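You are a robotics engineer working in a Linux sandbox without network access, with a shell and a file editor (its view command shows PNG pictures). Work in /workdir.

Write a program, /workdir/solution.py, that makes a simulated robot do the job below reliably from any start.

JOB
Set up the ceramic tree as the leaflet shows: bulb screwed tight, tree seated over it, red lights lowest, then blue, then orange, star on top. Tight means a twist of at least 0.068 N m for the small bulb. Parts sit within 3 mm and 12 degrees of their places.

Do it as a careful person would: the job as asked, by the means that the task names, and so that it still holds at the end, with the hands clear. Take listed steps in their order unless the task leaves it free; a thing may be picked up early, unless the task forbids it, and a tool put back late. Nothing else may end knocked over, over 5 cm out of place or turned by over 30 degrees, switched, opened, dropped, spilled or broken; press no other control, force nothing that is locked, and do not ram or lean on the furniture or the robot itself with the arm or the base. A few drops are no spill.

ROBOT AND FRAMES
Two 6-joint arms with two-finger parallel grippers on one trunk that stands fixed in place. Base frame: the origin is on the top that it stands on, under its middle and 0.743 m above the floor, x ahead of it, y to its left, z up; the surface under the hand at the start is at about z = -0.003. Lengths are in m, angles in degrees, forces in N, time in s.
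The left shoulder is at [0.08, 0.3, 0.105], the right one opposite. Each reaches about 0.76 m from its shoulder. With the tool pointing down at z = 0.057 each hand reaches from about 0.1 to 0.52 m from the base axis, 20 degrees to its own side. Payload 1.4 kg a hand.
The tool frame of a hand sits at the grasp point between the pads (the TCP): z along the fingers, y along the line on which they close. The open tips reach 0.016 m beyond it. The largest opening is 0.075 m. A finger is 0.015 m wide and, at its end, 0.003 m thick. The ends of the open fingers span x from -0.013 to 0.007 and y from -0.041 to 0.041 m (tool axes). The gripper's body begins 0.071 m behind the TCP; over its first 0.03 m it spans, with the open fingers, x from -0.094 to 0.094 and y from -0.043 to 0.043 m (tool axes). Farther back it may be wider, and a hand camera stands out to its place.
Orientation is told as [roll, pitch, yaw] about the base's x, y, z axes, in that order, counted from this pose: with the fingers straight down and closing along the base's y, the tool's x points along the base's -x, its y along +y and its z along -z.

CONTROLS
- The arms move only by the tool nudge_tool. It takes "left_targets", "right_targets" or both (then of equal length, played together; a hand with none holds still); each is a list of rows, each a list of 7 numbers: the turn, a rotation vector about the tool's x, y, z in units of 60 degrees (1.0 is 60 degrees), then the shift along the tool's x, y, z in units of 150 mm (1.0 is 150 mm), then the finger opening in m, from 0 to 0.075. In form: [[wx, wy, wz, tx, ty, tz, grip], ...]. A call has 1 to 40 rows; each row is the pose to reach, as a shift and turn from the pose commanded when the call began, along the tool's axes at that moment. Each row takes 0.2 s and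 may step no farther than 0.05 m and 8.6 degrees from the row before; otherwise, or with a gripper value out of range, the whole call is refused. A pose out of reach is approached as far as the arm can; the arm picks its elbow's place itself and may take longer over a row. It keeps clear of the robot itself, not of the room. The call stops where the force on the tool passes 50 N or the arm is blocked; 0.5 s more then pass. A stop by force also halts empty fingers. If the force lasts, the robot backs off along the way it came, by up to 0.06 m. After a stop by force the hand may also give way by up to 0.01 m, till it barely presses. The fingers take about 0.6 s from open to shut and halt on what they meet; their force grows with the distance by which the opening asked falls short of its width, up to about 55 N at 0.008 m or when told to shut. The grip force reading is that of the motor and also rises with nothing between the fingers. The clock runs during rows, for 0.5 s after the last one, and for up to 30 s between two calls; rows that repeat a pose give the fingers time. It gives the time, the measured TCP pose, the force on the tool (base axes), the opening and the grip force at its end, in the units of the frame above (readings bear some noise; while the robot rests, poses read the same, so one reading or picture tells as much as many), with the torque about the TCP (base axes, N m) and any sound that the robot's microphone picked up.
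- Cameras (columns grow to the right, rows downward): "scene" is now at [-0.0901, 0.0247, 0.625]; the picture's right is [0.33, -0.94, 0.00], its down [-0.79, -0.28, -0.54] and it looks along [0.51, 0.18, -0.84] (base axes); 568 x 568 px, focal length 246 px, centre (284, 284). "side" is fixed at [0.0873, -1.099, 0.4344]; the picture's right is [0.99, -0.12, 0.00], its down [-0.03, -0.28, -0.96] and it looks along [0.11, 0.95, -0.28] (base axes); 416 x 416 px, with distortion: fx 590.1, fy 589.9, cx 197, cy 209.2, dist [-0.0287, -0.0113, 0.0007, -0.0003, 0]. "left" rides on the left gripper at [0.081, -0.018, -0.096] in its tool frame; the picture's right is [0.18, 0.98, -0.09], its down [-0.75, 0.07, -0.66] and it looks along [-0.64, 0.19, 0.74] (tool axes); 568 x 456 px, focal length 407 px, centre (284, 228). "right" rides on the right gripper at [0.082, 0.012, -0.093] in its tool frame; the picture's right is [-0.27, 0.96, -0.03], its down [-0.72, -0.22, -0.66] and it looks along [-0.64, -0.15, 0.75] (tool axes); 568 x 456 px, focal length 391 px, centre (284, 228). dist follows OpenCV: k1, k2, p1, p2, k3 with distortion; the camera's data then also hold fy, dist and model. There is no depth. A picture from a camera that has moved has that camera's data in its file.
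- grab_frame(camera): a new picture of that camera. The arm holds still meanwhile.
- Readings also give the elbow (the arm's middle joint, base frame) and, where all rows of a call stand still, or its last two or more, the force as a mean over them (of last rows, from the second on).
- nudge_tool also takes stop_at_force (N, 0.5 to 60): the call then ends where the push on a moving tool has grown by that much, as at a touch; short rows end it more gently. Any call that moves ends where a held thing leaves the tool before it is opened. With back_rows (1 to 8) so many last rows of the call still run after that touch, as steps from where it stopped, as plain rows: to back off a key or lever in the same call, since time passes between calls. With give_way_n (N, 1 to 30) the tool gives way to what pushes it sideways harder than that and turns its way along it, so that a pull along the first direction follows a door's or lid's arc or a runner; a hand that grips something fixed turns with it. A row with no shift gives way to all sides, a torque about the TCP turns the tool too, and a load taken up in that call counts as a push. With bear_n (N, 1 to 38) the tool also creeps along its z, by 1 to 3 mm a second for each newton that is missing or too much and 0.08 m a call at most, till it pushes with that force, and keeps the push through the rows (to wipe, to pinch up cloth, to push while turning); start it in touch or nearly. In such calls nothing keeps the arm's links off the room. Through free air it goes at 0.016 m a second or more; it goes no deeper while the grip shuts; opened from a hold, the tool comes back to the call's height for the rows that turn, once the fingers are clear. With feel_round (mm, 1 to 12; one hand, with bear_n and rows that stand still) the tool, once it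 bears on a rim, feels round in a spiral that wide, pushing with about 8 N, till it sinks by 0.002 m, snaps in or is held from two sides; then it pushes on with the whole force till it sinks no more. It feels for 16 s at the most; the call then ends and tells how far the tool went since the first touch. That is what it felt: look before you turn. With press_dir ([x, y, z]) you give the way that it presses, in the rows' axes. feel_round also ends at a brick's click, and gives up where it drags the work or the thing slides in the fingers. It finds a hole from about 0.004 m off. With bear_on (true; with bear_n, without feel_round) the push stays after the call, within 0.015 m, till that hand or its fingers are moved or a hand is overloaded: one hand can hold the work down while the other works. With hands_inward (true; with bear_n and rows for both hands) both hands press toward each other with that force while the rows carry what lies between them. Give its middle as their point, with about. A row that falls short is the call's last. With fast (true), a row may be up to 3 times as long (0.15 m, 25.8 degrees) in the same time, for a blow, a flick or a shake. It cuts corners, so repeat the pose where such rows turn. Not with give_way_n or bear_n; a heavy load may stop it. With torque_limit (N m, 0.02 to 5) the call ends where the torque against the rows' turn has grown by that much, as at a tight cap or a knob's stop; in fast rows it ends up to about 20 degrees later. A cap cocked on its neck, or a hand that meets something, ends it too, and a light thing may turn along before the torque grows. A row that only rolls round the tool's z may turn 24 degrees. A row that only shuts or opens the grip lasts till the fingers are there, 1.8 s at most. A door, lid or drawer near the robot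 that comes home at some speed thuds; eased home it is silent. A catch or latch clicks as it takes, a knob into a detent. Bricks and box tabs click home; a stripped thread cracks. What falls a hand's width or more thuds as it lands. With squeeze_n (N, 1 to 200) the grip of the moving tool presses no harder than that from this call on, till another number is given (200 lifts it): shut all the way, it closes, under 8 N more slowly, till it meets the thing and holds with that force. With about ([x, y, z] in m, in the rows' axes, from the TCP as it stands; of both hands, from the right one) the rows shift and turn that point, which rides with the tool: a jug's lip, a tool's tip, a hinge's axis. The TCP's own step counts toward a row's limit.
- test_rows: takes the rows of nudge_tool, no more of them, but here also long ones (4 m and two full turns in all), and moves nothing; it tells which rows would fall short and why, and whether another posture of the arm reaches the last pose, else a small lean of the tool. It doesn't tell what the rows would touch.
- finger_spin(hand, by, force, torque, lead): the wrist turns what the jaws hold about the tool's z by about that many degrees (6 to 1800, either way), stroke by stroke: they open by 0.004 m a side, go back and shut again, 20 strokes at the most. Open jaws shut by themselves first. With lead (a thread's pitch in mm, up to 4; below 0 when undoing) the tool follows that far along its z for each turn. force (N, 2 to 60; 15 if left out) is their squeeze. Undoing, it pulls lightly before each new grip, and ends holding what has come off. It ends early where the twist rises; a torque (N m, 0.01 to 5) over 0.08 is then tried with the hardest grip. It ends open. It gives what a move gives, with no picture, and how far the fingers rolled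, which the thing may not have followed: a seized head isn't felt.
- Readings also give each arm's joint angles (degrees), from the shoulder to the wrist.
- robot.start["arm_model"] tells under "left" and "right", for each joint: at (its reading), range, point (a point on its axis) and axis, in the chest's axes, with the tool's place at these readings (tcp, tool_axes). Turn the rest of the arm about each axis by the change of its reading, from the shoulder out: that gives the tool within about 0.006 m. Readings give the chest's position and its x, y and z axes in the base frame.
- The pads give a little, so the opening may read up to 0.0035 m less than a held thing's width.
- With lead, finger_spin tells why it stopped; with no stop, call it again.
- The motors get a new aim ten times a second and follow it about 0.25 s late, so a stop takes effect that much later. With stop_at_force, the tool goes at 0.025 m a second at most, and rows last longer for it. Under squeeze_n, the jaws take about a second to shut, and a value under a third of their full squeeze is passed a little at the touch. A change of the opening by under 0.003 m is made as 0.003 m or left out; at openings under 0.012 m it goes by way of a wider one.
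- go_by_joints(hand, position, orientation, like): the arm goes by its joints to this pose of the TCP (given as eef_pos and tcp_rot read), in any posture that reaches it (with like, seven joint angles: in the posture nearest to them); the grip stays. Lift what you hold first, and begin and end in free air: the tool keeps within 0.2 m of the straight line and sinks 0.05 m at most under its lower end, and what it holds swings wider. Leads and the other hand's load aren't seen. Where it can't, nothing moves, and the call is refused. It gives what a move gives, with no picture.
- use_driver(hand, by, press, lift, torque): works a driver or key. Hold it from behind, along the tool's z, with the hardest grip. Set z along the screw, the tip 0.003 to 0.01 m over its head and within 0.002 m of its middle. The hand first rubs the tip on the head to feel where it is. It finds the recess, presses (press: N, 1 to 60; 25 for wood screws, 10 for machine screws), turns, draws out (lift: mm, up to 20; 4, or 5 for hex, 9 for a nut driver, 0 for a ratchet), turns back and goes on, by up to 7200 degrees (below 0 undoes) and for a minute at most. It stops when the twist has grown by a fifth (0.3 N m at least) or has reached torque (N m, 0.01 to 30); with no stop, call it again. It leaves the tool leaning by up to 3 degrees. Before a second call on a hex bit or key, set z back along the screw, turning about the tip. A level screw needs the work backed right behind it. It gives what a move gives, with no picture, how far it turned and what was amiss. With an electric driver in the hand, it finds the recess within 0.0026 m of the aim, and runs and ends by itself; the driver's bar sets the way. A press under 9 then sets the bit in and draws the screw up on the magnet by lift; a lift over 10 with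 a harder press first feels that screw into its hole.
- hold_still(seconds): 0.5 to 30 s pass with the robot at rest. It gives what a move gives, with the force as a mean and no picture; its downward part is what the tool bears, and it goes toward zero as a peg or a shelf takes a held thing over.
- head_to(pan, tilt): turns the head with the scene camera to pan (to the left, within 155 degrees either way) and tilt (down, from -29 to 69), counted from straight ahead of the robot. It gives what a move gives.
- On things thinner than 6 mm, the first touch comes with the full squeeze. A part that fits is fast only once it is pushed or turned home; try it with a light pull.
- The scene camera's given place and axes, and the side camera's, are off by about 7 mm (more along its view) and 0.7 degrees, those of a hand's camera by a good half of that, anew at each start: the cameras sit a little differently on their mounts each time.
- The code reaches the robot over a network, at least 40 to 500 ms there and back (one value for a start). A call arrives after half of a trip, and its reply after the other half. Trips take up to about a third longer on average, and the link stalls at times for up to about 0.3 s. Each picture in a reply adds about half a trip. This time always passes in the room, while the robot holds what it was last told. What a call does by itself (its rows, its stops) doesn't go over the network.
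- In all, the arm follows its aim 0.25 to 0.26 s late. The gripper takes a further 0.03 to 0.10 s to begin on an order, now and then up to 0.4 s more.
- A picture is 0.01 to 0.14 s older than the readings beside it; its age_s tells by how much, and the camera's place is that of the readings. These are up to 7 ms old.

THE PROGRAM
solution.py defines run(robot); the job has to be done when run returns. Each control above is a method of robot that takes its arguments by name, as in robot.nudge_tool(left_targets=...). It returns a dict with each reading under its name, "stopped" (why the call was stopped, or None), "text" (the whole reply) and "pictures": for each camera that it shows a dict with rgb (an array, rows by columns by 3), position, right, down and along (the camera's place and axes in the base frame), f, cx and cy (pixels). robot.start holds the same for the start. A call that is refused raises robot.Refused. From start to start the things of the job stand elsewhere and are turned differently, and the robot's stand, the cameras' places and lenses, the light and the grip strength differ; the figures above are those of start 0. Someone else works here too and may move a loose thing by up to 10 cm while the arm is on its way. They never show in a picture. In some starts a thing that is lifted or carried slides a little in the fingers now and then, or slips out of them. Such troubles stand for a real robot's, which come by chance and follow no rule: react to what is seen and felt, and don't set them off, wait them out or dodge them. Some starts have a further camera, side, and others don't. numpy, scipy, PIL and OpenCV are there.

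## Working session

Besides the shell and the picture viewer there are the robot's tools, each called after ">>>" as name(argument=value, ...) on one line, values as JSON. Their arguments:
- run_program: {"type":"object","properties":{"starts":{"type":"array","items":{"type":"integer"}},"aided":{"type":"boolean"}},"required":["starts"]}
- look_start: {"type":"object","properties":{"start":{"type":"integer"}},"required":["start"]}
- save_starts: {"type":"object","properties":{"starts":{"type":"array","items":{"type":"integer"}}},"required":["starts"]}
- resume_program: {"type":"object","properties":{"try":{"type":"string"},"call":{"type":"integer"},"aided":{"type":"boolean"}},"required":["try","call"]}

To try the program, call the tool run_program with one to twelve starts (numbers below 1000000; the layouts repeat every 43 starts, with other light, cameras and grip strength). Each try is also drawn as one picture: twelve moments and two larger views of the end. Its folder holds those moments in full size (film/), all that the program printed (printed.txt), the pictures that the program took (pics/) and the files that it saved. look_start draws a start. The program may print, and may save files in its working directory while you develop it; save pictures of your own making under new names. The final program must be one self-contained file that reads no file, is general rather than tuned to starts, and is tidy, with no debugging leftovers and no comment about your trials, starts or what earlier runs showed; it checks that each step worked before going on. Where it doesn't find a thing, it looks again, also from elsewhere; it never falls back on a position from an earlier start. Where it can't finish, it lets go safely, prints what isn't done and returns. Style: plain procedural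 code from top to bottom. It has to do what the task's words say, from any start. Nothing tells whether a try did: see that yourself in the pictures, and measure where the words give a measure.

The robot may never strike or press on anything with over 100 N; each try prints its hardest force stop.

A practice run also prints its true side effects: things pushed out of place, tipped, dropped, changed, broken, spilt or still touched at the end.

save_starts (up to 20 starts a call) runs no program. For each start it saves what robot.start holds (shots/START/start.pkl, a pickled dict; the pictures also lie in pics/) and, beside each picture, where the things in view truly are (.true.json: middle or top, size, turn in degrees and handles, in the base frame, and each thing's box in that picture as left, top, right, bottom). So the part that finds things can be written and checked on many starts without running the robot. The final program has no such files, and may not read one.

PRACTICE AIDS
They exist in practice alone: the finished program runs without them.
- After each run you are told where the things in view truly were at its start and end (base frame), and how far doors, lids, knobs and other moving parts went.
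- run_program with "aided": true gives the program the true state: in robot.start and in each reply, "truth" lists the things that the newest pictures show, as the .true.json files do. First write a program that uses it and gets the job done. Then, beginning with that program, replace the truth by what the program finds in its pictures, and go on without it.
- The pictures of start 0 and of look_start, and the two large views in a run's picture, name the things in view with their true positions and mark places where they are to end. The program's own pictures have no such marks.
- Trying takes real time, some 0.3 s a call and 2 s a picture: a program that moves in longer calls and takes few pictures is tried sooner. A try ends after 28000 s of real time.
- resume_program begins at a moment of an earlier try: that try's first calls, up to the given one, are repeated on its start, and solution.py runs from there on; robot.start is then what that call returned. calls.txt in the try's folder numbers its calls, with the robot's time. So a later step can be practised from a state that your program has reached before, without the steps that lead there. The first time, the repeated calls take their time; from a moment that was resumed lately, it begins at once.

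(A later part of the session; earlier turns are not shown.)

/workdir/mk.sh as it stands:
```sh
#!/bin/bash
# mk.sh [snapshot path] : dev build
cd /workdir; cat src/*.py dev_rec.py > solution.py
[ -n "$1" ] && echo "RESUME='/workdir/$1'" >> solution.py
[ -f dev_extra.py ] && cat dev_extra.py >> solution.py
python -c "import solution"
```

```bash
cd /workdir && ./mk.sh && cat dev_rec.py && cat src/j_find.py
```

```text
import pickle,time,traceback,os
class Rec:
    def __init__(s,r): s.r=r; s.log=[]; s.start=r.start; s.Refused=r.Refused; s.n=0; s.t=0; s.truth=r.start.get('truth'); s.pics=0
    def put(s,x):
        with open('rec.bin','ab') as f: pickle.dump(x,f)
    def __getattr__(s,n):
        def f(**k):
            s.n+=1
            try: o=getattr(s.r,n)(**k)
            except s.r.Refused as e: s.put((n,k,str(e))); raise
            c=dict(o)
            if c.get('pictures'): c['pictures']={a:{x:(cv2.imencode('.png',np.asarray(y))[1] if x=='rgb' else y) for x,y in p.items()} for a,p in o['pictures'].items()}; s.pics+=1
            s.put((n,k,c)); s.t=o.get('time',s.t) or s.t
            if o.get('truth') and n=='grab_frame': s.truth=o['truth']
            if o.get('stopped') or n=='finger_spin' or 'out of reach' in o['text'] or 'sound' in o['text'].lower() or 'heard' in o['text'].lower(): _log('!!',n,o.get('stopped'),'|'.join(l for l in o['text'].split('\n') if not l.startswith(('left_','right_','chest','head ','time')))[:400])
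            return o
        return f
def _fmt(a):
    if isinstance(a,np.ndarray): return str(np.round(a,1).tolist()).replace(' ','')
    if isinstance(a,float): return '%.3g'%a
    return str(a)
def _log(*a):
    with open('log.txt','a') as f: f.write('%d %.0fs p%d '%(REC.n,REC.t,REC.pics)+' '.join(_fmt(x) for x in a)+'\n')
def _plain(o,seen):
    if isinstance(o,Record):
        if id(o) not in seen: seen[id(o)]=d={'__rec':1}; d.update({k:_plain(v,seen) for k,v in vars(o).items() if k not in ('robot','log','snap','fits','fit','dbg','numbers','reply','shown','drawn','spots','overview') or (k=='log' and o is not S)})
        return seen[id(o)]
    if isinstance(o,dict): return {k:_plain(v,seen) for k,v in o.items()}
    if isinstance(o,(list,tuple)): return type(o)(_plain(v,seen) for v in o)
    return o
def _back(o,seen):
    if isinstance(o,dict) and '__rec' in o:
        if id(o) not in seen: seen[id(o)]=r=Record(); vars(r).update({k:_back(v,seen) for k,v in o.items() if k!='__rec'})
        return seen[id(o)]
    if isinstance(o,dict): return {k:_back(v,seen) for k,v in o.items()}
    if isinstance(o,(list,tuple)): return type(o)(_back(v,seen) for v in o)
    return o
def _snap(name):
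    _log('SNAP',name); d=_plain(S,{})
    for a in d['arm'].values(): a['view']={**a['view'],'rgb':np.zeros(a['view']['rgb'].shape[:2]+(0,)),'log':None}
    pickle.dump(d,open('snap_%04d.pkl'%REC.n,'wb'))
def _load(path):
    vars(S).update(vars(_back(pickle.load(open(path,'rb')),{}))); S.numbers=itertools.count(1000); S.fits=[]
_take=take_picture; _LAST=[]
def _flush():
    if _LAST:
        v,n=_LAST.pop(); k=1.5; im=np.ascontiguousarray((255*(v.rgb[...,::-1]/255)**0.75).astype(np.uint8)); o=cv2.resize(im,None,fx=k,fy=k,interpolation=cv2.INTER_CUBIC)
        for f in getattr(v,'drawn',{}).values():
            if f is not None:
                for u,h in zip((pixels(v,carry(f.pose,f.edges.points))+.5)*k-.5,f.hit): cv2.circle(o,tuple((np.clip(u,-99,2000)*16).astype(int).tolist()),12,(0,255,0) if h else (255,0,255),-1,cv2.LINE_AA,4)
        if v.camera=='scene':
            for b in S.bottles: cv2.line(o,*[tuple(u) for u in (pixels(v,carry(inv(v.pose),[b,b+UP*.2]))*k).astype(int).tolist()],(0,0,255),2)
            if S.leaflet is not None: cv2.polylines(o,[(pixels(v,carry(inv(v.pose)@S.leaflet,LEAFLET[0].corners))*k).astype(np.int32)],True,(255,255,0))
        cv2.putText(o,'%d %s'%(n,v.camera),(3,18),0,0.7,(0,255,255),2); cv2.imwrite('v%03d.jpg'%n,o,[1,88])
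    S.fits=[]
def take_picture(camera):
    _flush(); v=_take(camera); v.drawn={}; _LAST.append((v,REC.pics)); return v
_track=track
def track(view,thing,*a,**k):
    r=_track(view,thing,*a,**k); d=getattr(view,'drawn',{}); old=d.get(thing.number)
    if thing.fit is not None and (old is None or thing.fit.share>old.share): d[thing.number]=thing.fit
    return r
def _report():
    for t in S.things:
        T=pose_of(t); _log(' ',t.number,t.kind,spot_on(t,(0,0,{'star':30.8,'bulb':26.6,'tree':93.5,'base':21.5,'board':7.6}.get(t.kind,19.4)))/MM,'tilt %.0f yaw %.0f'%(angle_between(T[:3,2],UP)/DEG,heading(T[:,0] if T[2,2]>.7 else T[:,2])/DEG))
_run=run; _begin=begin; RESUME=None
def run(robot):
    global REC,begin,get_ready
    REC=Rec(robot); S.fits=[]; S.log=_log; S.snap=_snap; t0=time.time(); open('log.txt','w').close(); REC.put(robot.start)
    if RESUME:
        def begin(r): _load(RESUME); S.robot=r; REC.n=int(RESUME[-8:-4]); S.reply=r.start
        def get_ready(): pass
    try: _run(REC)
    except Exception: _log(traceback.format_exc()); print(traceback.format_exc()[-300:])
    _flush(); _report(); _log('size %.3f table %.1f real %.0f cpu %.0f'%(size(),table_height()/MM,time.time()-t0,time.process_time()))
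U6=np.array([MM]*3+[DEG]*3)

# ---------------------------------------------------------------- finding things with the hands' cameras

def best_guess(views, thing, guesses):
    """Gives the thing the guess (carrier, pose, doubt) that the views bear out best; tells how each view went."""
    before, best = (S.x, S.P), None
    for guess in guesses:
        S.x, S.P = before[0].copy(), before[1].copy()
        set_pose(thing, *guess)
        score, verdicts = 0.0, []
        for view in views:
            verdicts.append(track(view, thing))
            if verdicts[-1] is not None:
                score += thing.fit.count * (thing.fit.share - 0.5) - 0.3 * min(thing.fit.surprise, 30)
            if not verdicts[0]:
                break
        if best is None or (bool(verdicts[0]), score) > best[0]:
            best = (bool(verdicts[0]), score), verdicts, S.x, S.P, thing.on, thing.anchor
    _, verdicts, S.x, S.P, thing.on, thing.anchor = best
    return verdicts


def hue_of(rgb):
    """0 for red, 60 for yellow, -120 for blue."""
    return np.arctan2(3 ** 0.5 * (rgb[1] - rgb[2]), 2 * rgb[0] - rgb[1] - rgb[2]) / DEG


HUES = {"red": (-30, 15), "orange": (15, 36), "star": (30, 65), "blue": (-165, -95), "bulb": (-180, 180)}


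def spots_of(view, kind):
    """The pixels of each patch that may be a thing of this kind that isn't known yet."""
    image = cv2.GaussianBlur(view.log @ np.float32(STANDS_OUT[SHAPES[kind][-1].colour]), (0, 0), 1.5)
    rise = cv2.morphologyEx(image, cv2.MORPH_TOPHAT, np.ones((45, 45) if kind in LIGHTS else (75, 75)))
    grounds = [SHAPES[name] for name in (("board",) if kind == "bulb" else LANDMARKS)]
    shapes = [shape for shape in hiders(view) if shape[0] not in grounds]
    if S.leaflet is not None:
        shapes.append((LEAFLET, inv(view.pose) @ S.leaflet, 0))
    rise *= 1 - cv2.dilate(covered(view, shapes), disc(3))
    spots = []
    for level in (0.6, 0.35, 0.2):
        labels, count = ndimage.label(cv2.morphologyEx(np.uint8(rise > level), cv2.MORPH_OPEN, disc(3)))
        for label in range(1, count + 1):
            inside = labels == label
            cloud = np.argwhere(inside)[:, ::-1]
            places = np.array([at_height(view, cloud.mean(0), z) for z in np.arange(0.02, 0.26, 0.02)])
            possible = np.r_[True, gap_at(places[1:], solids_of(the("tree"))) < 0.03]  # on the table or on the tree
            distance = length(places - view.pose[:3, 3])
            area = len(cloud) * (distance / view.f / MM) ** 2 / (1 if kind in LIGHTS else 3)
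            if ((possible & (area > 55) & (area < 560) & (distance < 0.45)).any()
                    and HUES[kind][0] < hue_of(np.median(view.rgb[inside], axis=0)) < HUES[kind][1]
                    and all(length(cloud.mean(0) - other.mean(0)) > 6 for other in spots)):
                spots.append(cloud)
    return spots


def over_board(point, margin=0.0):
    return (np.abs(point_of(inv(pose_of(the("board"))), point))[:2] < BOARD[:2] * MM * size() + margin).all()


def guesses_for(view, kind, cloud):
    """The ways in which a thing may stand or lie, so as to show as this patch."""
    s, middle, poses = size() * MM, shift(0, 0, MIDDLE[kind] * MM), []
    for on_board in (True, False):
        at = at_height(view, cloud.mean(0), (MIDDLE[kind] + 4 * on_board) * s)
        if over_board(at, -0.006) == on_board:
            doubt = doubt_of(np.array([4, 4, 0.6]), np.array([9 - 6 * on_board] * 2 + [10 if kind == "star" else 1]), middle)
            poses += [(shift(*at) @ turn(2, yaw * DEG), doubt) for yaw in range(0, 180, 20 if kind == "star" else 180)]
        flat = at_height(view, cloud, (GIRTH[kind] + BOARD[2] * on_board) * s)
        if over_board(flat.mean(0), -0.006) == on_board:
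            along = heading(np.linalg.eigh(np.cov(flat.T))[1][:, -1])
            doubt = doubt_of(np.array([4, 0.5, 5]), np.array([4, 18, 1]), middle)
            poses += [(shift(*flat.mean(0)) @ turn(2, along + yaw * DEG) @ turn(0, np.pi / 2), doubt)
                      for yaw in range(90, 450, 24 if kind == "star" else 60)]
    return [(None, shift(0, 0, -table_height()) @ T @ shift(0, 0, -MIDDLE[kind] * s), doubt) for T, doubt in poses]


WARM = ("red", "orange")  # these are counted together
WANTED = {"star": 1, "red": 8, "blue": 4, "orange": 8, "bulb": 1}


def alike(kind):
    return all_of(*WARM) if kind in WARM else all_of(kind)


def missing():
    return [kind for kind, count in WANTED.items() if len(alike(kind)) < count]


def sort_by_hue(light, views):
    """Notes a new light's hue. Once all eight warm ones are known, the four reddest are the red ones."""
    inside = lathe([(2, z) for z in range(16, 32, 3)], count=4) * MM
    colours = [sample(view.rgb, pixels(view, carry(as_seen(view, pose_of(light)), inside))) for view in views]
    light.hue = np.median(hue_of(np.concatenate(colours).T))
    lights = sorted(all_of(*WARM), key=lambda each: each.hue)
    if len(lights) == 8:
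        for rank, each in enumerate(lights):
            each.kind = WARM[rank // 4]


def leaning_guesses(view, kind, cloud, others):
    """The ways in which a thing may lean, at the place where this patch and one in another view meet."""
    eye, ray = view.pose[:3, 3], view.pose[:3, :3] @ rays(view, cloud.mean(0))
    meetings = []
    for other in others:
        for patch in other.spots.get(kind, []):
            both = np.c_[ray, -other.pose[:3, :3] @ rays(other, patch.mean(0))]
            far = np.linalg.lstsq(both, other.pose[:3, 3] - eye, rcond=None)[0]
            meetings.append((length(eye + both @ far - other.pose[:3, 3]), *(eye + ray * far[0] - UP * table_height())))
    miss, x, y, z = min(meetings, default=(1, 0, 0, 0))
    if miss > 3 * MM or not 0 < z < 0.27:
        return []
    doubt = doubt_of(3, np.array([18, 18, 1]), shift(0, 0, MIDDLE[kind] * MM))
    return [(None, shift(x, y, z) @ turn(2, yaw * DEG) @ turn(1, tilt * DEG) @ shift(0, 0, -MIDDLE[kind] * MM * size()), doubt)
            for tilt, step in [(0, 360), (35, 60), (75, 45), (105, 45)] for yaw in range(0, 360, step)]


def find_small(view, earlier):
    """Adds the lights, bulb and star that a view shows together with at least one of the earlier ones."""
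    view.spots = {}
    for kind in missing():
        view.spots[kind] = spots_of(view, kind)
        for cloud in view.spots[kind]:
            known = [pixels(view, (as_seen(view, pose_of(thing)) @ middle_of(thing))[:3, 3]) for thing in alike(kind)]
            if kind in missing() and all(length(cloud - uv).min() > 3 for uv in known):
                if not add_small(view, earlier, kind, guesses_for(view, kind, cloud)):
                    add_small(view, earlier, kind, leaning_guesses(view, kind, cloud, earlier))


def add_small(view, earlier, kind, guesses):
    """Adds a thing if a view and most of the earlier ones bear out one of the guesses."""
    if not guesses:
        return False
    at = point_of(guesses[0][1], (0, 0, MIDDLE[kind] * MM))
    others = [other for other in earlier[::-1] if in_picture(other, pixels(other, point_of(inv(other.pose), at)), -40)]
    if not others:
        return False
    thing = new_thing(kind, *guesses[0])
    before = S.x.copy(), S.P.copy()
    verdicts = best_guess([view] + others[:5], thing, guesses)
    on_its_tip = pose_of(thing)[2, 2] < -0.6
    if not verdicts[0] or verdicts.count(True) < max(2, 2 * verdicts.count(False)) or on_its_tip:
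        S.x, S.P = before
        forget(thing)
        return False
    if kind in WARM:
        sort_by_hue(thing, itertools.compress([view] + others, verdicts))
    S.log("found", thing.kind, thing.number, float(vars(thing).get("hue", 0)), verdicts, pose_of(thing)[:3, 3] / MM, "tilt", round(angle_between(pose_of(thing)[:3, 2], UP) / DEG))  # DEV
    middle = spot_on(thing, (0, 0, MIDDLE[kind]))
    if over_board(middle):
        ride_on(thing, the("board"))
    elif middle[2] > 0.04 and gap_at(middle, solids_of(the("tree"))) < 0.04:
        ride_on(thing, the("tree"))
    return True


def survey(middle, radius, most):
    """Looks over a part of the table from all sides, till nothing is missing or for so many views."""
    points = GRID[::5, ::5] + UP * (table_height() + 0.008)
    points = points[(length((points - middle)[..., :2]) < radius) & (points[..., 0] > 0)]
    points += [UP * 0.018 * over_board(point, 0.002) for point in points]
    if length((pose_of(the("tree"))[:3, 3] - middle)[:2]) < radius and the("tree").on:
        points = np.r_[points, marks_of(the("tree")) + UP * 0.015]
    views, earlier = [], []
    try:
        while len(views) < most and len(points) and missing():
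            view = keep_view(go_and_look(points, (0.19, 0.28), earlier))
            find_small(view, views)
            views.append(view)
    finally:
        S.spare_slots += [view.slot for view in views]


def marks_of(thing):
    """Points all over a thing, for choosing views of it."""
    if thing.kind == "board":
        points = np.r_[oblong(*BOARD, 2), HOLES]
    elif thing.kind == "tree":
        points = sum(CUPS.values(), [(0, 0, 187), (0, 0, 165)])
    elif thing.kind == "base":
        points = lathe([(61, 8), (25, 38), (8, 43)], count=6)
    else:
        points = lathe([(3, 0), (GIRTH[thing.kind], MIDDLE[thing.kind]), (3, 1.65 * MIDDLE[thing.kind])], count=4)
    return carry(pose_of(thing), np.array(points) * MM * size())


def settle(thing):
    """Looks at the base, board or tree from close by, till two views agree on how it is turned."""
    period, yaws = {"base": (90, range(-40, 50, 10)), "board": (180, (0, 90, 180, 270)), "tree": (90, [0])}[thing.kind]
    earlier, last = [], None
    for _ in range(6):
        thing.sure = False
        view = go_and_look(marks_of(thing), (0.18, 0.26), earlier, thing, steep=(35, 75), gap=0.035)
        T = shift(*pose_of(thing)[:2, 3], 0) @ turn(2, heading(pose_of(thing)[:, 0]))
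        if best_guess([view], thing, [(None, T @ turn(2, yaw * DEG), on_table(8, 5)) for yaw in yaws])[0]:
            yaw = heading(pose_of(thing)[:, 0])
            S.log("settle", thing.kind, view.camera, round(yaw / DEG))  # DEV
            if last is not None and abs(wrap(yaw - last, period * DEG)) < 5 * DEG:
                for each in [thing] + riders(thing):
                    each.sure, each.misses = True, 0
                return
            last = yaw
    forget(thing)


def scan_table(pan):
    """Looks with the head camera for whichever of leaflet, base, board and tree aren't known."""
    for hand in SIDE:
        park(hand)
    if pan is not None:
        note(S.robot.head_to(pan=pan, tilt=55))
    view = take_picture("scene")
    if S.leaflet is None:
        S.leaflet = find_leaflet(view)
    for thing in filter(is_away, all_of(*LANDMARKS)):
        find_big(view, thing)
    return view


def correct_room(view):
    """Moves the leaflet and the bottles to where they are, now that the big things tell how the head camera sat."""
    back = inv(view.pose)
    for thing in all_of(*LANDMARKS):
        track(view, thing)
    view.pose = view.pose @ small_move(S.x[view.slot])

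    def corrected(point):
        return at_height(view, pixels(view, point_of(back, point)), 0)

    S.bottles = [corrected(foot) for foot in S.bottles]
    if S.leaflet is not None:
        left, right = (corrected(point_of(S.leaflet, (0, y, 0))) for y in (0.2, -0.2))
        S.log("leaflet moved", ((left + right) / 2 - S.leaflet[:3, 3]) / MM, "bottles", np.array(S.bottles) * 100)  # DEV
        S.leaflet = shift(*(left + right) / 2) @ turn(2, heading(left - right) - np.pi / 2)


def find_landmarks():
    """Makes sure of the base, board and tree."""
    things = all_of(*LANDMARKS)
    for pan in (15, 35, 0, -30):
        if any(is_away(thing) for thing in things):
            scan_table(pan)
        for thing in things:
            if not (thing.sure or is_away(thing) or is_away(the("tree"))):
                settle(thing)
    for thing in filter(is_away, things):
        raise Trouble("the %s was not found" % thing.kind)
```

>>> run_program(starts=[1,12,24,28,9,46], aided=true)

```text
start 1: the program ran to its end; ended at 1245 s after 603 calls; force stops 0; side effects: none; picture: runs/020_start1/film.png
truly, at the start (base frame, m): tree base middle [0.301, 0.197, 0.013], turned 24.0 degrees; ceramic tree middle [0.214, 0.405, 0.081], turned 19.0 degrees; peg light middle [0.401, 0.048, 0.011], turned 60.0 degrees; peg light middle [0.422, -0.114, 0.011], turned 80.0 degrees; peg light middle [0.392, -0.119, 0.011], turned 48.0 degrees; peg light middle [0.304, -0.141, 0.011], turned -146.0 degrees; peg light middle [0.191, 0.006, 0.011], turned 124.0 degrees; peg light middle [0.412, -0.003, 0.011], turned 10.0 degrees; peg light middle [0.348, 0.062, 0.011], turned 21.0 degrees; peg light middle [0.268, -0.115, 0.015], turned 86.0 degrees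; peg light middle [0.259, -0.076, 0.015], turned 146.0 degrees; peg light middle [0.345, -0.136, 0.011], turned -103.0 degrees; peg light middle [0.225, 0.034, 0.011], turned -13.0 degrees; peg light middle [0.423, -0.046, 0.011], turned 44.0 degrees; star middle [0.386, -0.048, 0.027], turned 146.0 degrees; small bulb middle [0.292, 0.052, 0.002], turned -29.0 degrees
truly, at the end (base frame, m): tree base middle [0.301, 0.198, 0.013], turned 23.0 degrees; ceramic tree middle [0.302, 0.198, 0.11], turned -67.0 degrees; peg light middle [0.277, 0.134, 0.047], turned 111.0 degrees; peg light middle [0.328, 0.26, 0.047], turned 35.0 degrees; peg light middle [0.393, -0.143, -0.002], turned 2.0 degrees; peg light middle [0.239, 0.223, 0.047], turned -140.0 degrees; peg light middle [0.191, 0.006, 0.011], turned 124.0 degrees; peg light middle [0.412, -0.003, 0.011], turned 10.0 degrees; peg light middle [0.155, 0.037, -0.002], turned -29.0 degrees; peg light middle [0.268, -0.115, 0.015], turned 86.0 degrees; peg light middle [0.259, -0.076, 0.015], turned 146.0 degrees; peg light middle [0.345, -0.136, 0.011], turned -103.0 degrees; peg light middle [0.225, 0.034, 0.011], turned -13.0 degrees; peg light middle [0.423, -0.046, 0.011], turned 44.0 degrees; star middle [0.386, -0.048, 0.027], turned 146.0 degrees; small bulb middle [0.301, 0.198, 0.047], turned 19.0 degrees
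Mishap: the blue does not go into its place
Mishap: the bulb is not seen where it was
Mishap: the red is not seen where it was
Mishap: no free way for the right arm
Mishap: no free way for the right arm
Mishap: no free way for the right arm
Mishap: no free way for the right arm
Mishap: no free way for the right arm
Mishap: no free way for the right arm
Mishap: no free way for the right arm
Not done: 1 x red not in place, 4 x blue not in place, 4 x orange not in place, 1 x star not in place

start 12: the program ran to its end; ended at 1397 s after 929 calls; force stops 0; side effects: none; picture: runs/020_start12/film.png
truly, at the start (base frame, m): tree base middle [0.358, 0.168, 0.013], turned -91.0 degrees; ceramic tree middle [0.377, 0.382, 0.085], turned 48.0 degrees; peg light middle [0.236, -0.058, 0.016], turned 135.0 degrees; peg light middle [0.353, -0.204, -0.002], turned 157.0 degrees; peg light middle [0.207, -0.126, 0.011], turned -73.0 degrees; peg light middle [0.339, 0.003, 0.016], turned 107.0 degrees; peg light middle [0.295, -0.185, -0.002], turned -15.0 degrees; peg light middle [0.391, -0.008, 0.014], turned 57.0 degrees; peg light middle [0.307, -0.119, 0.016], turned 101.0 degrees; peg light middle [0.299, 0.013, 0.016], turned 148.0 degrees; peg light middle [0.379, -0.168, 0.011], turned -109.0 degrees; peg light middle [0.267, -0.109, 0.016], turned 7.0 degrees; peg light middle [0.223, 0.058, 0.011], turned -48.0 degrees; star middle [0.367, -0.091, 0.028], turned 76.0 degrees; small bulb middle [0.417, 0.021, 0.003], turned -63.0 degrees; peg board middle [0.303, -0.053, 0.0], turned -104.0 degrees
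truly, at the end (base frame, m): tree base middle [0.358, 0.168, 0.013], turned -91.0 degrees; ceramic tree middle [0.359, 0.168, 0.115], turned 0.0 degrees; peg light middle [0.409, 0.219, 0.049], turned 163.0 degrees; peg light middle [0.408, 0.118, 0.049], turned -7.0 degrees; peg light middle [0.309, 0.219, 0.049], turned -14.0 degrees; peg light middle [0.309, 0.119, 0.049], turned -29.0 degrees; peg light middle [0.302, 0.169, 0.094], turned 178.0 degrees; peg light middle [0.36, 0.225, 0.094], turned -65.0 degrees; peg light middle [0.416, 0.168, 0.094], turned 154.0 degrees; peg light middle [0.359, 0.111, 0.094], turned -67.0 degrees; peg light middle [0.388, 0.139, 0.139], turned 73.0 degrees; peg light middle [0.33, 0.198, 0.139], turned -95.0 degrees; peg light middle [0.389, 0.198, 0.139], turned -94.0 degrees; peg light middle [0.329, 0.139, 0.139], turned 21.0 degrees; star middle [0.359, 0.168, 0.227], turned 178.0 degrees; small bulb middle [0.358, 0.168, 0.049], turned 27.0 degrees
Mishap: the bulb is not seen where it was
Mishap: the blue does not go into its place
The tree is set up.

start 24: the program ran to its end; ended at 1556 s after 985 calls; force stops 0; side effects: none; picture: runs/020_start24/film.png
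truly, at the start (base frame, m): tree base middle [0.34, 0.13, 0.015], turned -167.0 degrees; ceramic tree middle [0.415, 0.338, 0.087], turned -70.0 degrees; peg light middle [0.374, -0.218, 0.013], turned -126.0 degrees; peg light middle [0.426, -0.147, 0.0], turned 86.0 degrees; peg light middle [0.307, -0.114, 0.018], turned 67.0 degrees; peg light middle [0.384, -0.004, 0.013], turned 76.0 degrees; peg light middle [0.28, 0.003, 0.0], turned -17.0 degrees; peg light middle [0.273, -0.065, 0.018], turned -128.0 degrees; peg light middle [0.276, -0.25, 0.0], turned 169.0 degrees; peg light middle [0.316, -0.274, 0.0], turned 170.0 degrees; peg light middle [0.25, -0.19, 0.018], turned 160.0 degrees; peg light middle [0.265, -0.107, 0.018], turned -21.0 degrees; peg light middle [0.163, -0.023, 0.013], turned 32.0 degrees; peg light middle [0.357, -0.045, 0.013], turned -61.0 degrees; star middle [0.35, -0.166, 0.03], turned -155.0 degrees; small bulb middle [0.366, -0.082, 0.025], turned 51.0 degrees
truly, at the end (base frame, m): tree base middle [0.34, 0.13, 0.015], turned -167.0 degrees; ceramic tree middle [0.34, 0.13, 0.118], turned -76.0 degrees; peg light middle [0.279, 0.168, 0.051], turned -7.0 degrees; peg light middle [0.378, 0.192, 0.051], turned 110.0 degrees; peg light middle [0.303, 0.069, 0.051], turned 135.0 degrees; peg light middle [0.327, 0.186, 0.097], turned 155.0 degrees; peg light middle [0.396, 0.144, 0.097], turned -92.0 degrees; peg light middle [0.354, 0.074, 0.097], turned -43.0 degrees; peg light middle [0.284, 0.117, 0.097], turned 10.0 degrees; peg light middle [0.377, 0.108, 0.143], turned 144.0 degrees; peg light middle [0.304, 0.153, 0.143], turned 39.0 degrees; peg light middle [0.363, 0.167, 0.143], turned 68.0 degrees; peg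 light middle [0.318, 0.094, 0.143], turned -77.0 degrees; star middle [0.34, 0.13, 0.232], turned -166.0 degrees; small bulb middle [0.34, 0.13, 0.051], turned -135.0 degrees
The tree is set up.

start 28: the program ran to its end; ended at 1841 s after 1118 calls; force stops 0; side effects: none; picture: runs/020_start28/film.png
truly, at the start (base frame, m): tree base middle [0.244, 0.214, 0.02], turned 162.0 degrees; ceramic tree middle [0.311, 0.396, 0.098], turned 86.0 degrees; peg light middle [0.215, 0.07, 0.023], turned -118.0 degrees; peg light middle [0.437, -0.002, 0.004], turned 93.0 degrees; peg light middle [0.317, 0.153, 0.004], turned -173.0 degrees; peg light middle [0.261, 0.073, 0.023], turned -23.0 degrees; peg light middle [0.266, -0.145, 0.004], turned -2.0 degrees; peg light middle [0.269, -0.063, 0.023], turned 74.0 degrees; peg light middle [0.13, 0.073, 0.004], turned -85.0 degrees; peg light middle [0.312, -0.015, 0.023], turned -103.0 degrees; peg light middle [0.288, -0.188, 0.004], turned -157.0 degrees; peg light middle [0.277, 0.127, 0.004], turned -174.0 degrees; peg light middle [0.358, 0.161, 0.004], turned -167.0 degrees; peg light middle [0.221, -0.02, 0.023], turned -16.0 degrees; star middle [0.367, -0.011, 0.036], turned 23.0 degrees; small bulb middle [0.203, -0.362, 0.008], turned 17.0 degrees
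truly, at the end (base frame, m): tree base middle [0.244, 0.214, 0.02], turned 162.0 degrees; ceramic tree middle [0.245, 0.213, 0.13], turned 72.0 degrees; peg light middle [0.176, 0.178, 0.059], turned 171.0 degrees; peg light middle [0.279, 0.144, 0.059], turned 153.0 degrees; peg light middle [0.21, 0.281, 0.059], turned -92.0 degrees; peg light middle [0.313, 0.248, 0.059], turned 11.0 degrees; peg light middle [0.302, 0.194, 0.108], turned 130.0 degrees; peg light middle [0.264, 0.271, 0.108], turned -28.0 degrees; peg light middle [0.186, 0.233, 0.108], turned 115.0 degrees; peg light middle [0.225, 0.154, 0.108], turned -46.0 degrees; peg light middle [0.204, 0.192, 0.157], turned 45.0 degrees; peg light middle [0.265, 0.173, 0.157], turned -146.0 degrees; peg light middle [0.285, 0.233, 0.157], turned 2.0 degrees; peg light middle [0.224, 0.253, 0.157], turned -80.0 degrees; star middle [0.245, 0.213, 0.252], turned -19.0 degrees; small bulb middle [0.244, 0.214, 0.059], turned -32.0 degrees
Mishap: the right hand was stopped
Mishap: the orange does not go into its place
Mishap: the orange does not go into its place
The tree is set up.

start 9: the program ran to its end; ended at 1472 s after 911 calls; force stops 0; side effects: none; picture: runs/020_start9/film.png
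truly, at the start (base frame, m): tree base middle [0.224, 0.124, 0.014], turned -30.0 degrees; ceramic tree middle [0.247, 0.382, 0.091], turned 7.0 degrees; peg light middle [0.168, -0.107, 0.018], turned -82.0 degrees; peg light middle [0.214, -0.064, 0.018], turned 154.0 degrees; peg light middle [0.259, -0.066, 0.018], turned 14.0 degrees; peg light middle [0.375, -0.178, -0.002], turned 85.0 degrees; peg light middle [0.17, -0.062, 0.018], turned 54.0 degrees; peg light middle [0.255, -0.155, 0.018], turned -26.0 degrees; peg light middle [0.209, -0.278, -0.002], turned 170.0 degrees; peg light middle [0.172, -0.017, 0.018], turned -147.0 degrees; peg light middle [0.083, -0.034, -0.002], turned 131.0 degrees; peg light middle [0.212, -0.109, 0.018], turned -81.0 degrees; peg light middle [0.261, -0.021, 0.018], turned 58.0 degrees; peg light middle [0.165, -0.218, -0.002], turned -171.0 degrees; star middle [0.311, -0.113, 0.03], turned -94.0 degrees; small bulb middle [0.316, -0.024, 0.025], turned -154.0 degrees
truly, at the end (base frame, m): tree base middle [0.224, 0.124, 0.014], turned -30.0 degrees; ceramic tree middle [0.224, 0.124, 0.123], turned -30.0 degrees; peg light middle [0.244, 0.051, 0.053], turned -112.0 degrees; peg light middle [0.151, 0.104, 0.053], turned -18.0 degrees; peg light middle [0.297, 0.144, 0.053], turned 36.0 degrees; peg light middle [0.205, 0.197, 0.053], turned 71.0 degrees; peg light middle [0.277, 0.094, 0.101], turned 129.0 degrees; peg light middle [0.194, 0.072, 0.101], turned -22.0 degrees; peg light middle [0.172, 0.155, 0.101], turned -7.0 degrees; peg light middle [0.255, 0.177, 0.101], turned -43.0 degrees; peg light middle [0.181, 0.113, 0.149], turned 65.0 degrees; peg light middle [0.212, 0.168, 0.149], turned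 -158.0 degrees; peg light middle [0.236, 0.081, 0.149], turned 74.0 degrees; peg light middle [0.268, 0.136, 0.149], turned 96.0 degrees; star middle [0.224, 0.124, 0.243], turned -120.0 degrees; small bulb middle [0.224, 0.124, 0.053], turned 93.0 degrees
Mishap: the blue does not go into its place
Mishap: the orange does not go into its place
The tree is set up.

start 46: the program ran to its end; ended at 1394 s after 920 calls; force stops 0; side effects: none; picture: runs/020_start46/film.png
truly, at the start (base frame, m): tree base middle [0.299, 0.109, 0.019], turned -125.0 degrees; ceramic tree middle [0.428, 0.326, 0.089], turned 156.0 degrees; peg light middle [0.165, -0.219, 0.018], turned -167.0 degrees; peg light middle [0.22, -0.237, 0.018], turned -175.0 degrees; peg light middle [0.252, -0.02, 0.005], turned 149.0 degrees; peg light middle [0.23, 0.0, 0.005], turned 152.0 degrees; peg light middle [0.054, -0.15, 0.018], turned -142.0 degrees; peg light middle [0.193, -0.048, 0.022], turned 19.0 degrees; peg light middle [0.165, -0.175, 0.022], turned 173.0 degrees; peg light middle [0.253, -0.194, 0.018], turned 39.0 degrees; peg light middle [0.095, -0.132, 0.022], turned 50.0 degrees; peg light middle [0.172, -0.084, 0.022], turned -169.0 degrees; peg light middle [0.106, -0.181, 0.018], turned -152.0 degrees; star middle [0.229, -0.165, 0.034], turned 59.0 degrees; small bulb middle [0.271, -0.095, 0.029], turned 34.0 degrees; conditioner bottle middle [0.612, 0.276, 0.101], turned 29.0 degrees
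truly, at the end (base frame, m): tree base middle [0.299, 0.109, 0.019], turned -125.0 degrees; ceramic tree middle [0.299, 0.108, 0.118], turned 145.0 degrees; peg light middle [0.287, 0.176, 0.055], turned -111.0 degrees; peg light middle [0.231, 0.096, 0.055], turned 52.0 degrees; peg light middle [0.311, 0.039, 0.055], turned -85.0 degrees; peg light middle [0.367, 0.121, 0.055], turned 87.0 degrees; peg light middle [0.253, 0.14, 0.098], turned -48.0 degrees; peg light middle [0.331, 0.154, 0.098], turned -160.0 degrees; peg light middle [0.345, 0.076, 0.098], turned -37.0 degrees; peg light middle [0.267, 0.062, 0.098], turned -14.0 degrees; peg light middle [0.292, 0.148, 0.142], turned 128.0 degrees; peg light middle [0.339, 0.116, 0.142], turned -9.0 degrees; peg light middle [0.259, 0.101, 0.142], turned -51.0 degrees; peg light middle [0.306, 0.067, 0.142], turned 140.0 degrees; star middle [0.299, 0.108, 0.229], turned 145.0 degrees; small bulb middle [0.299, 0.109, 0.054], turned 67.0 degrees
The tree is set up.
```

```bash
cd /workdir && cp -r src src_020 && cat tr.sh && cat runs/020_start1/log.txt | cut -c1-220 | tail -150
```

```text
#!/bin/bash
# tr.sh RUN [context] : troubles of a run
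for d in /workdir/runs/$1*; do echo "== $(basename $d) $(tail -n1 $d/log.txt)"; grep -v SNAP $d/log.txt | grep -B${2:-0} -E 'TROUBLE|!!|Error|lost|no watch|File' | grep -v '^--' | cut -c1-200; done
52 122s p21 found red 4 9.02 [True, True] [420.4,-118.5,-8.3] tilt 4
52 122s p21 found red 5 9.42 [True, True] [390.9,-121.6,-8.5] tilt 3
52 122s p21 found red 6 9.63 [True, True] [303.0,-144.5,-8.7] tilt 0
52 122s p21 found red 7 7.55 [True, True] [400.0,44.6,-8.8] tilt 1
52 122s p21 found blue 9 0 [True, True] [266.0,-119.9,-4.5] tilt 1
52 122s p21 found blue 10 0 [True, True] [346.6,58.6,-8.8] tilt 1
52 122s p21 found orange 13 24.6 [True, True] [343.2,-140.6,-8.3] tilt 2
52 122s p21 found orange 14 25.5 [True, True] [224.3,29.3,-8.7] tilt 3
52 122s p21 found bulb 24 0 [True, True] [316.2,54.7,-3.0] tilt 82
54 132s p22 found orange 25 27.1 [True, None, True] [257.7,-79.7,-4.7] tilt 1
54 132s p22 found orange 26 25.7 [True, True, None] [421.4,-49.4,-8.7] tilt 1
59 146s p23 found blue 27 0 [True, None, True, None] [411.6,-5.5,-8.8] tilt 0
59 146s p23 found blue 28 0 [True, None, True, None] [189.3,2.8,-9.0] tilt 1
59 146s p23 move blue 10 left None cost 0.798 lean 0
69 173s p27 take blue 10 miss [0.4,0.3,0.5,0.6,0.3,0.6]
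70 175s p27   width 11.5 12 force 20.2
81 195s p31   bring blue 15 [0.5,0.3,-1.0] slip [-0.5,-0.2,0.0,-0.1,-0.1,-0.1] [0.2,0.5,0.6] 
85 200s p32   bring blue 8 [2.9,-2.1,-2.9] slip [-0.5,-0.2,-0.0,-0.1,-0.0,-0.1] [0.6,0.8,7.3] 
89 205s p33   bring blue 8 [2.8,-1.8,-3.0] slip [-0.6,-0.2,-0.1,-0.1,0.0,-0.1] [-0.7,1.0,4.7] 
89 205s p33 TROUBLE the blue does not go into its place
89 205s p33 SNAP next
91 211s p33 put aside blue [170.0,56.0,24.2] 1.41
97 229s p33 SNAP next
107 255s p37 check_on blue 10 1 4
107 255s p37 lost blue 10
112 266s p39 found blue 29 0 [True, True] [161.3,50.5,-3.0] tilt 90
112 266s p39 move bulb 24 right None cost 13.6 lean -180
127 294s p43 take bulb 24 miss [0.9,1.5,-0.8,0.4,-0.0,0.1]
128 296s p43   width 51.2 51.5 force 14.3
137 310s p47   bring bulb 8 [1.0,-0.5,-0.7] slip [-0.3,0.3,-2.3,0.2,0.1,-0.2] [-0.2,0.6,1.3] 
140 314s p48   bring bulb 1.5 [0.7,0.5,-0.8] slip [-0.3,0.3,-2.3,0.3,0.0,-0.2] [0.0,0.1,1.2] 
145 322s p50 put bulb [1.2,-5.9,-1.2,-8.9,-4.9,2.7]
145 322s p50 SNAP next
145 322s p50 move bulb 24 left ('bulb', 0) cost 2.29 lean -60
161 352s p54 take bulb 24 miss [0.8,-1.1,-2.1,-1.3,0.2,0.1]
162 354s p54   width 19.8 21.5 force 14.2
165 358s p55 TROUBLE the bulb is not seen where it was
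165 358s p55 SNAP next
167 363s p55 move bulb 24 left ('bulb', 0) cost 0 lean -59
182 389s p62   bring bulb 10 [0.9,1.0,-0.7] slip [5.2,1.1,-0.4,-0.1,-4.0,1.1] [-0.7,-0.7,-0.4] 
185 392s p64   bring bulb 10 [0.3,0.7,0.0] slip [5.1,1.2,-0.4,0.2,-3.8,1.3] [-1.2,-0.3,-1.2] 
189 396s p66   bring bulb 4 [-0.5,0.3,0.5] slip [5.3,1.1,-0.3,0.0,-4.0,1.5] [0.4,0.3,1.3] 
194 402s p68   bring bulb 0 [-1.5,0.9,-3.1] slip [5.2,1.2,-0.3,0.1,-4.0,1.6] [0.6,-0.8,1.8] 
199 408s p70   bring bulb 0 [-0.8,0.3,-1.6] slip [5.3,1.1,-0.3,0.1,-4.0,1.6] [-0.1,-0.2,0.6] 
207 420s p74 put bulb [-0.2,0.1,-0.3,0.6,0.5,-1.6]
207 420s p74 SNAP next
232 472s p77     [1.3,0.8,5.0] [-0.5,-0.3,1.5,-0.0,0.4,-0.3]
235 474s p78 stroke 150 squeeze 6 twist 0.00875 idle 0.0463 height 34.8
244 498s p79     [0.9,-0.9,6.4] [-0.7,-0.5,0.9,0.3,0.2,-0.5]
247 500s p80 stroke 300 squeeze 6 twist -0.00625 idle 0.0463 height 34
255 522s p81     [2.5,-0.4,5.3] [-1.1,0.7,1.4,0.3,0.5,-0.1]
258 525s p82 stroke 450 squeeze 6 twist 0.00875 idle 0.0463 height 32.9
267 548s p83     [2.1,-1.9,5.5] [-1.2,0.7,1.7,0.4,0.1,-0.4]
270 551s p84 stroke 600 squeeze 6 twist 0.00375 idle 0.0463 height 31.8
280 576s p85     [1.7,0.0,4.5] [-0.8,0.3,0.7,0.1,0.3,-0.5]
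283 579s p86 stroke 750 squeeze 6 twist -0.00125 idle 0.0463 height 30.8
300 613s p87     [2.4,0.1,5.6] [0.3,-1.6,1.7,0.1,-0.0,0.1]
303 616s p88 stroke 900 squeeze 6 twist -0.02 idle 0.0463 height 29.7
318 646s p89     [-0.6,1.3,6.1] [1.6,1.2,2.6,0.7,-0.7,-1.0]
321 648s p90 stroke 960 squeeze 10 twist 0.0725 idle 0.0463 height 29.3
336 674s p91     [0.3,1.0,10.6] [0.3,1.9,1.0,0.9,-0.1,-1.4]
339 678s p92 stroke 990 squeeze 14 twist 0.13 idle 0.0463 height 29.4
341 683s p92 SNAP next
343 686s p93 settle base left 23
345 693s p94 settle base left 23
345 693s p94 move tree 1 left ('tree', 0) cost 0.168 lean -40
360 717s p98 take tree 1 miss [-0.0,0.1,-0.3,-0.2,-0.2,-0.1]
361 719s p98   width 20.8 20.1 force 42.4
379 749s p106   bring tree 60 [-0.3,-0.2,-1.3] slip [-0.2,0.3,0.3,0.2,-0.0,0.3] [1.4,0.2,-0.4] 2.5
382 753s p108   bring tree 35 [-0.8,0.1,-0.8] slip [-0.1,0.3,0.3,0.2,-0.0,0.3] [0.9,-0.2,-0.4] 2.5
385 757s p110   bring tree 13 [0.3,0.8,0.6] slip [-0.1,0.3,0.3,0.2,-0.1,0.2] [2.0,0.4,-1.0] 2.5
390 764s p112   bring tree 5 [0.3,0.1,1.0] slip [0.0,0.3,0.3,0.2,-0.1,0.2] [0.4,0.3,-1.6] 2.5
393 767s p114   bring tree 0 [-1.3,0.7,-0.6] slip [0.1,0.3,0.3,0.2,-0.1,0.2] [0.3,0.6,-1.1] 2.5
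402 780s p118 put tree [1.0,0.8,-0.5,0.0,0.0,-0.1]
402 780s p118 SNAP next
402 780s p118 move red 7 left ('red', 0) cost 1.26 lean 0
417 816s p122 take red 7 miss [2.5,-2.0,0.2,0.3,0.0,-0.1]
418 818s p122   width 12.8 12 force 16.7
421 823s p123 TROUBLE the red is not seen where it was
421 823s p123 SNAP next
423 828s p123 move red 7 left ('red', 3) cost 0.516 lean 1
434 849s p130   bring red 15 [-0.2,-0.2,-0.7] slip [2.6,-1.7,2.6,2.2,6.4,-0.7] [0.7,0.0,1.0] 
439 855s p132   bring red 8 [0.6,-1.5,0.3] slip [2.6,-1.7,2.6,2.3,6.4,-0.8] [0.5,1.3,0.5] 
444 862s p134   bring red 1.5 [0.3,-1.7,-1.7] slip [2.6,-1.7,2.6,2.2,6.5,-0.8] [-0.6,0.5,3.7] 
451 874s p138 put red [0.2,-0.2,0.6,0.1,0.6,-0.2]
451 874s p138 SNAP next
451 874s p138 move red 4 left ('red', 1) cost 2.73 lean -40
467 908s p142 take red 4 miss [-1.3,0.7,0.8,-1.3,-1.0,-0.1]
468 910s p142   width 11.5 12 force 19.5
486 942s p150   bring red 15 [0.8,0.5,0.8] slip [0.7,-0.0,-0.1,-1.1,0.1,0.3] [2.2,0.7,-0.6] 
491 948s p152   bring red 8 [0.7,0.1,1.5] slip [0.7,-0.0,-0.1,-1.1,0.1,0.3] [1.5,-0.4,1.3] 
496 954s p154   bring red 1.5 [-0.3,0.2,-2.0] slip [0.7,0.0,-0.1,-1.1,0.1,0.2] [-0.8,-0.8,1.4] 
503 965s p158 put red [-0.1,-0.2,0.1,1.1,0.0,-0.3]
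503 965s p158 SNAP next
512 990s p161 check_on red 5 0 3
512 990s p161 lost red 5
517 1002s p163 found red 30 7.33 [True, True] [392.4,-128.3,-2.5] tilt 90
517 1002s p163 move red 6 left ('red', 2) cost 3.41 lean 20
531 1032s p167 take red 6 miss [0.4,-0.3,0.7,-0.7,0.2,-0.3]
532 1034s p167   width 11.5 12 force 21.2
542 1052s p171   bring red 15 [0.2,0.0,-0.8] slip [-0.2,2.1,0.1,-0.4,-0.4,0.4] [-0.9,-2.3,0.8] 
544 1054s p172   bring red 8 [0.5,-0.9,-0.2] slip [-0.2,2.1,0.1,-0.5,-0.5,0.5] [-2.8,0.4,1.2] 
548 1060s p173   bring red 1.5 [0.4,-1.8,-1.2] slip [-0.1,2.1,0.1,-0.5,-0.6,0.4] [-3.0,0.0,4.5] 
553 1068s p175 put red [-1.3,-0.2,-0.5,-0.9,3.9,-0.3]
553 1068s p175 SNAP next
553 1068s p175 move red 30 right ('red', 0) cost 3.93 lean -60
556 1082s p175 TROUBLE no free way for the right arm
556 1082s p175 SNAP next
563 1100s p177 check_on red 30 2 2
563 1100s p177 move red 30 right ('red', 0) cost 3.05 lean -60
564 1103s p177 TROUBLE no free way for the right arm
564 1103s p177 SNAP next
571 1122s p179 check_on red 30 2 2
571 1122s p179 move red 30 right ('red', 0) cost 3.39 lean -60
572 1124s p179 TROUBLE no free way for the right arm
572 1124s p179 SNAP next
578 1138s p181 check_on red 30 2 2
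578 1138s p181 move red 30 right ('red', 0) cost 5.43 lean -60
579 1151s p181 TROUBLE no free way for the right arm
579 1151s p181 SNAP next
585 1166s p183 check_on red 30 2 2
585 1166s p183 move red 30 right ('red', 0) cost 4.97 lean -60
586 1179s p183 TROUBLE no free way for the right arm
586 1179s p183 SNAP next
592 1194s p185 check_on red 30 2 2
592 1194s p185 move red 30 right ('red', 0) cost 5.09 lean -60
593 1206s p185 TROUBLE no free way for the right arm
593 1206s p185 SNAP next
599 1221s p187 check_on red 30 2 2
599 1221s p187 move red 30 right ('red', 0) cost 5.6 lean -60
600 1234s p187 TROUBLE no free way for the right arm
600 1234s p187 SNAP next
603 1245s p187   0 base [300.0,195.8,12.4] tilt 0 yaw 23
603 1245s p187   1 tree [301.1,194.7,110.0] tilt 0 yaw -67
603 1245s p187   2 board [313.2,-46.9,-0.8] tilt 0 yaw -77
603 1245s p187   3 star [385.5,-51.2,25.4] tilt 0 yaw 146
603 1245s p187   4 red [326.6,258.3,46.7] tilt 1 yaw -45
603 1245s p187   6 red [237.2,220.9,46.1] tilt 4 yaw 7
603 1245s p187   7 red [275.8,132.5,46.3] tilt 4 yaw 52
603 1245s p187   9 blue [267.2,-119.5,14.4] tilt 0 yaw -0
603 1245s p187   13 orange [344.5,-140.4,9.8] tilt 0 yaw 0
603 1245s p187   14 orange [223.6,30.4,9.9] tilt 1 yaw 0
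603 1245s p187   24 bulb [299.9,195.7,45.7] tilt 0 yaw 67
603 1245s p187   25 orange [258.4,-80.0,14.5] tilt 0 yaw 2
603 1245s p187   26 orange [422.6,-49.6,9.8] tilt 0 yaw 0
603 1245s p187   27 blue [412.0,-6.1,9.7] tilt 0 yaw 0
603 1245s p187   28 blue [189.3,2.6,9.8] tilt 1 yaw -0
603 1245s p187   29 blue [152.9,34.1,-2.3] tilt 90 yaw -119
603 1245s p187   30 red [392.9,-147.0,-2.3] tilt 90 yaw -87
603 1245s p187 size 0.967 table -8.4 real 1407 cpu 185
```

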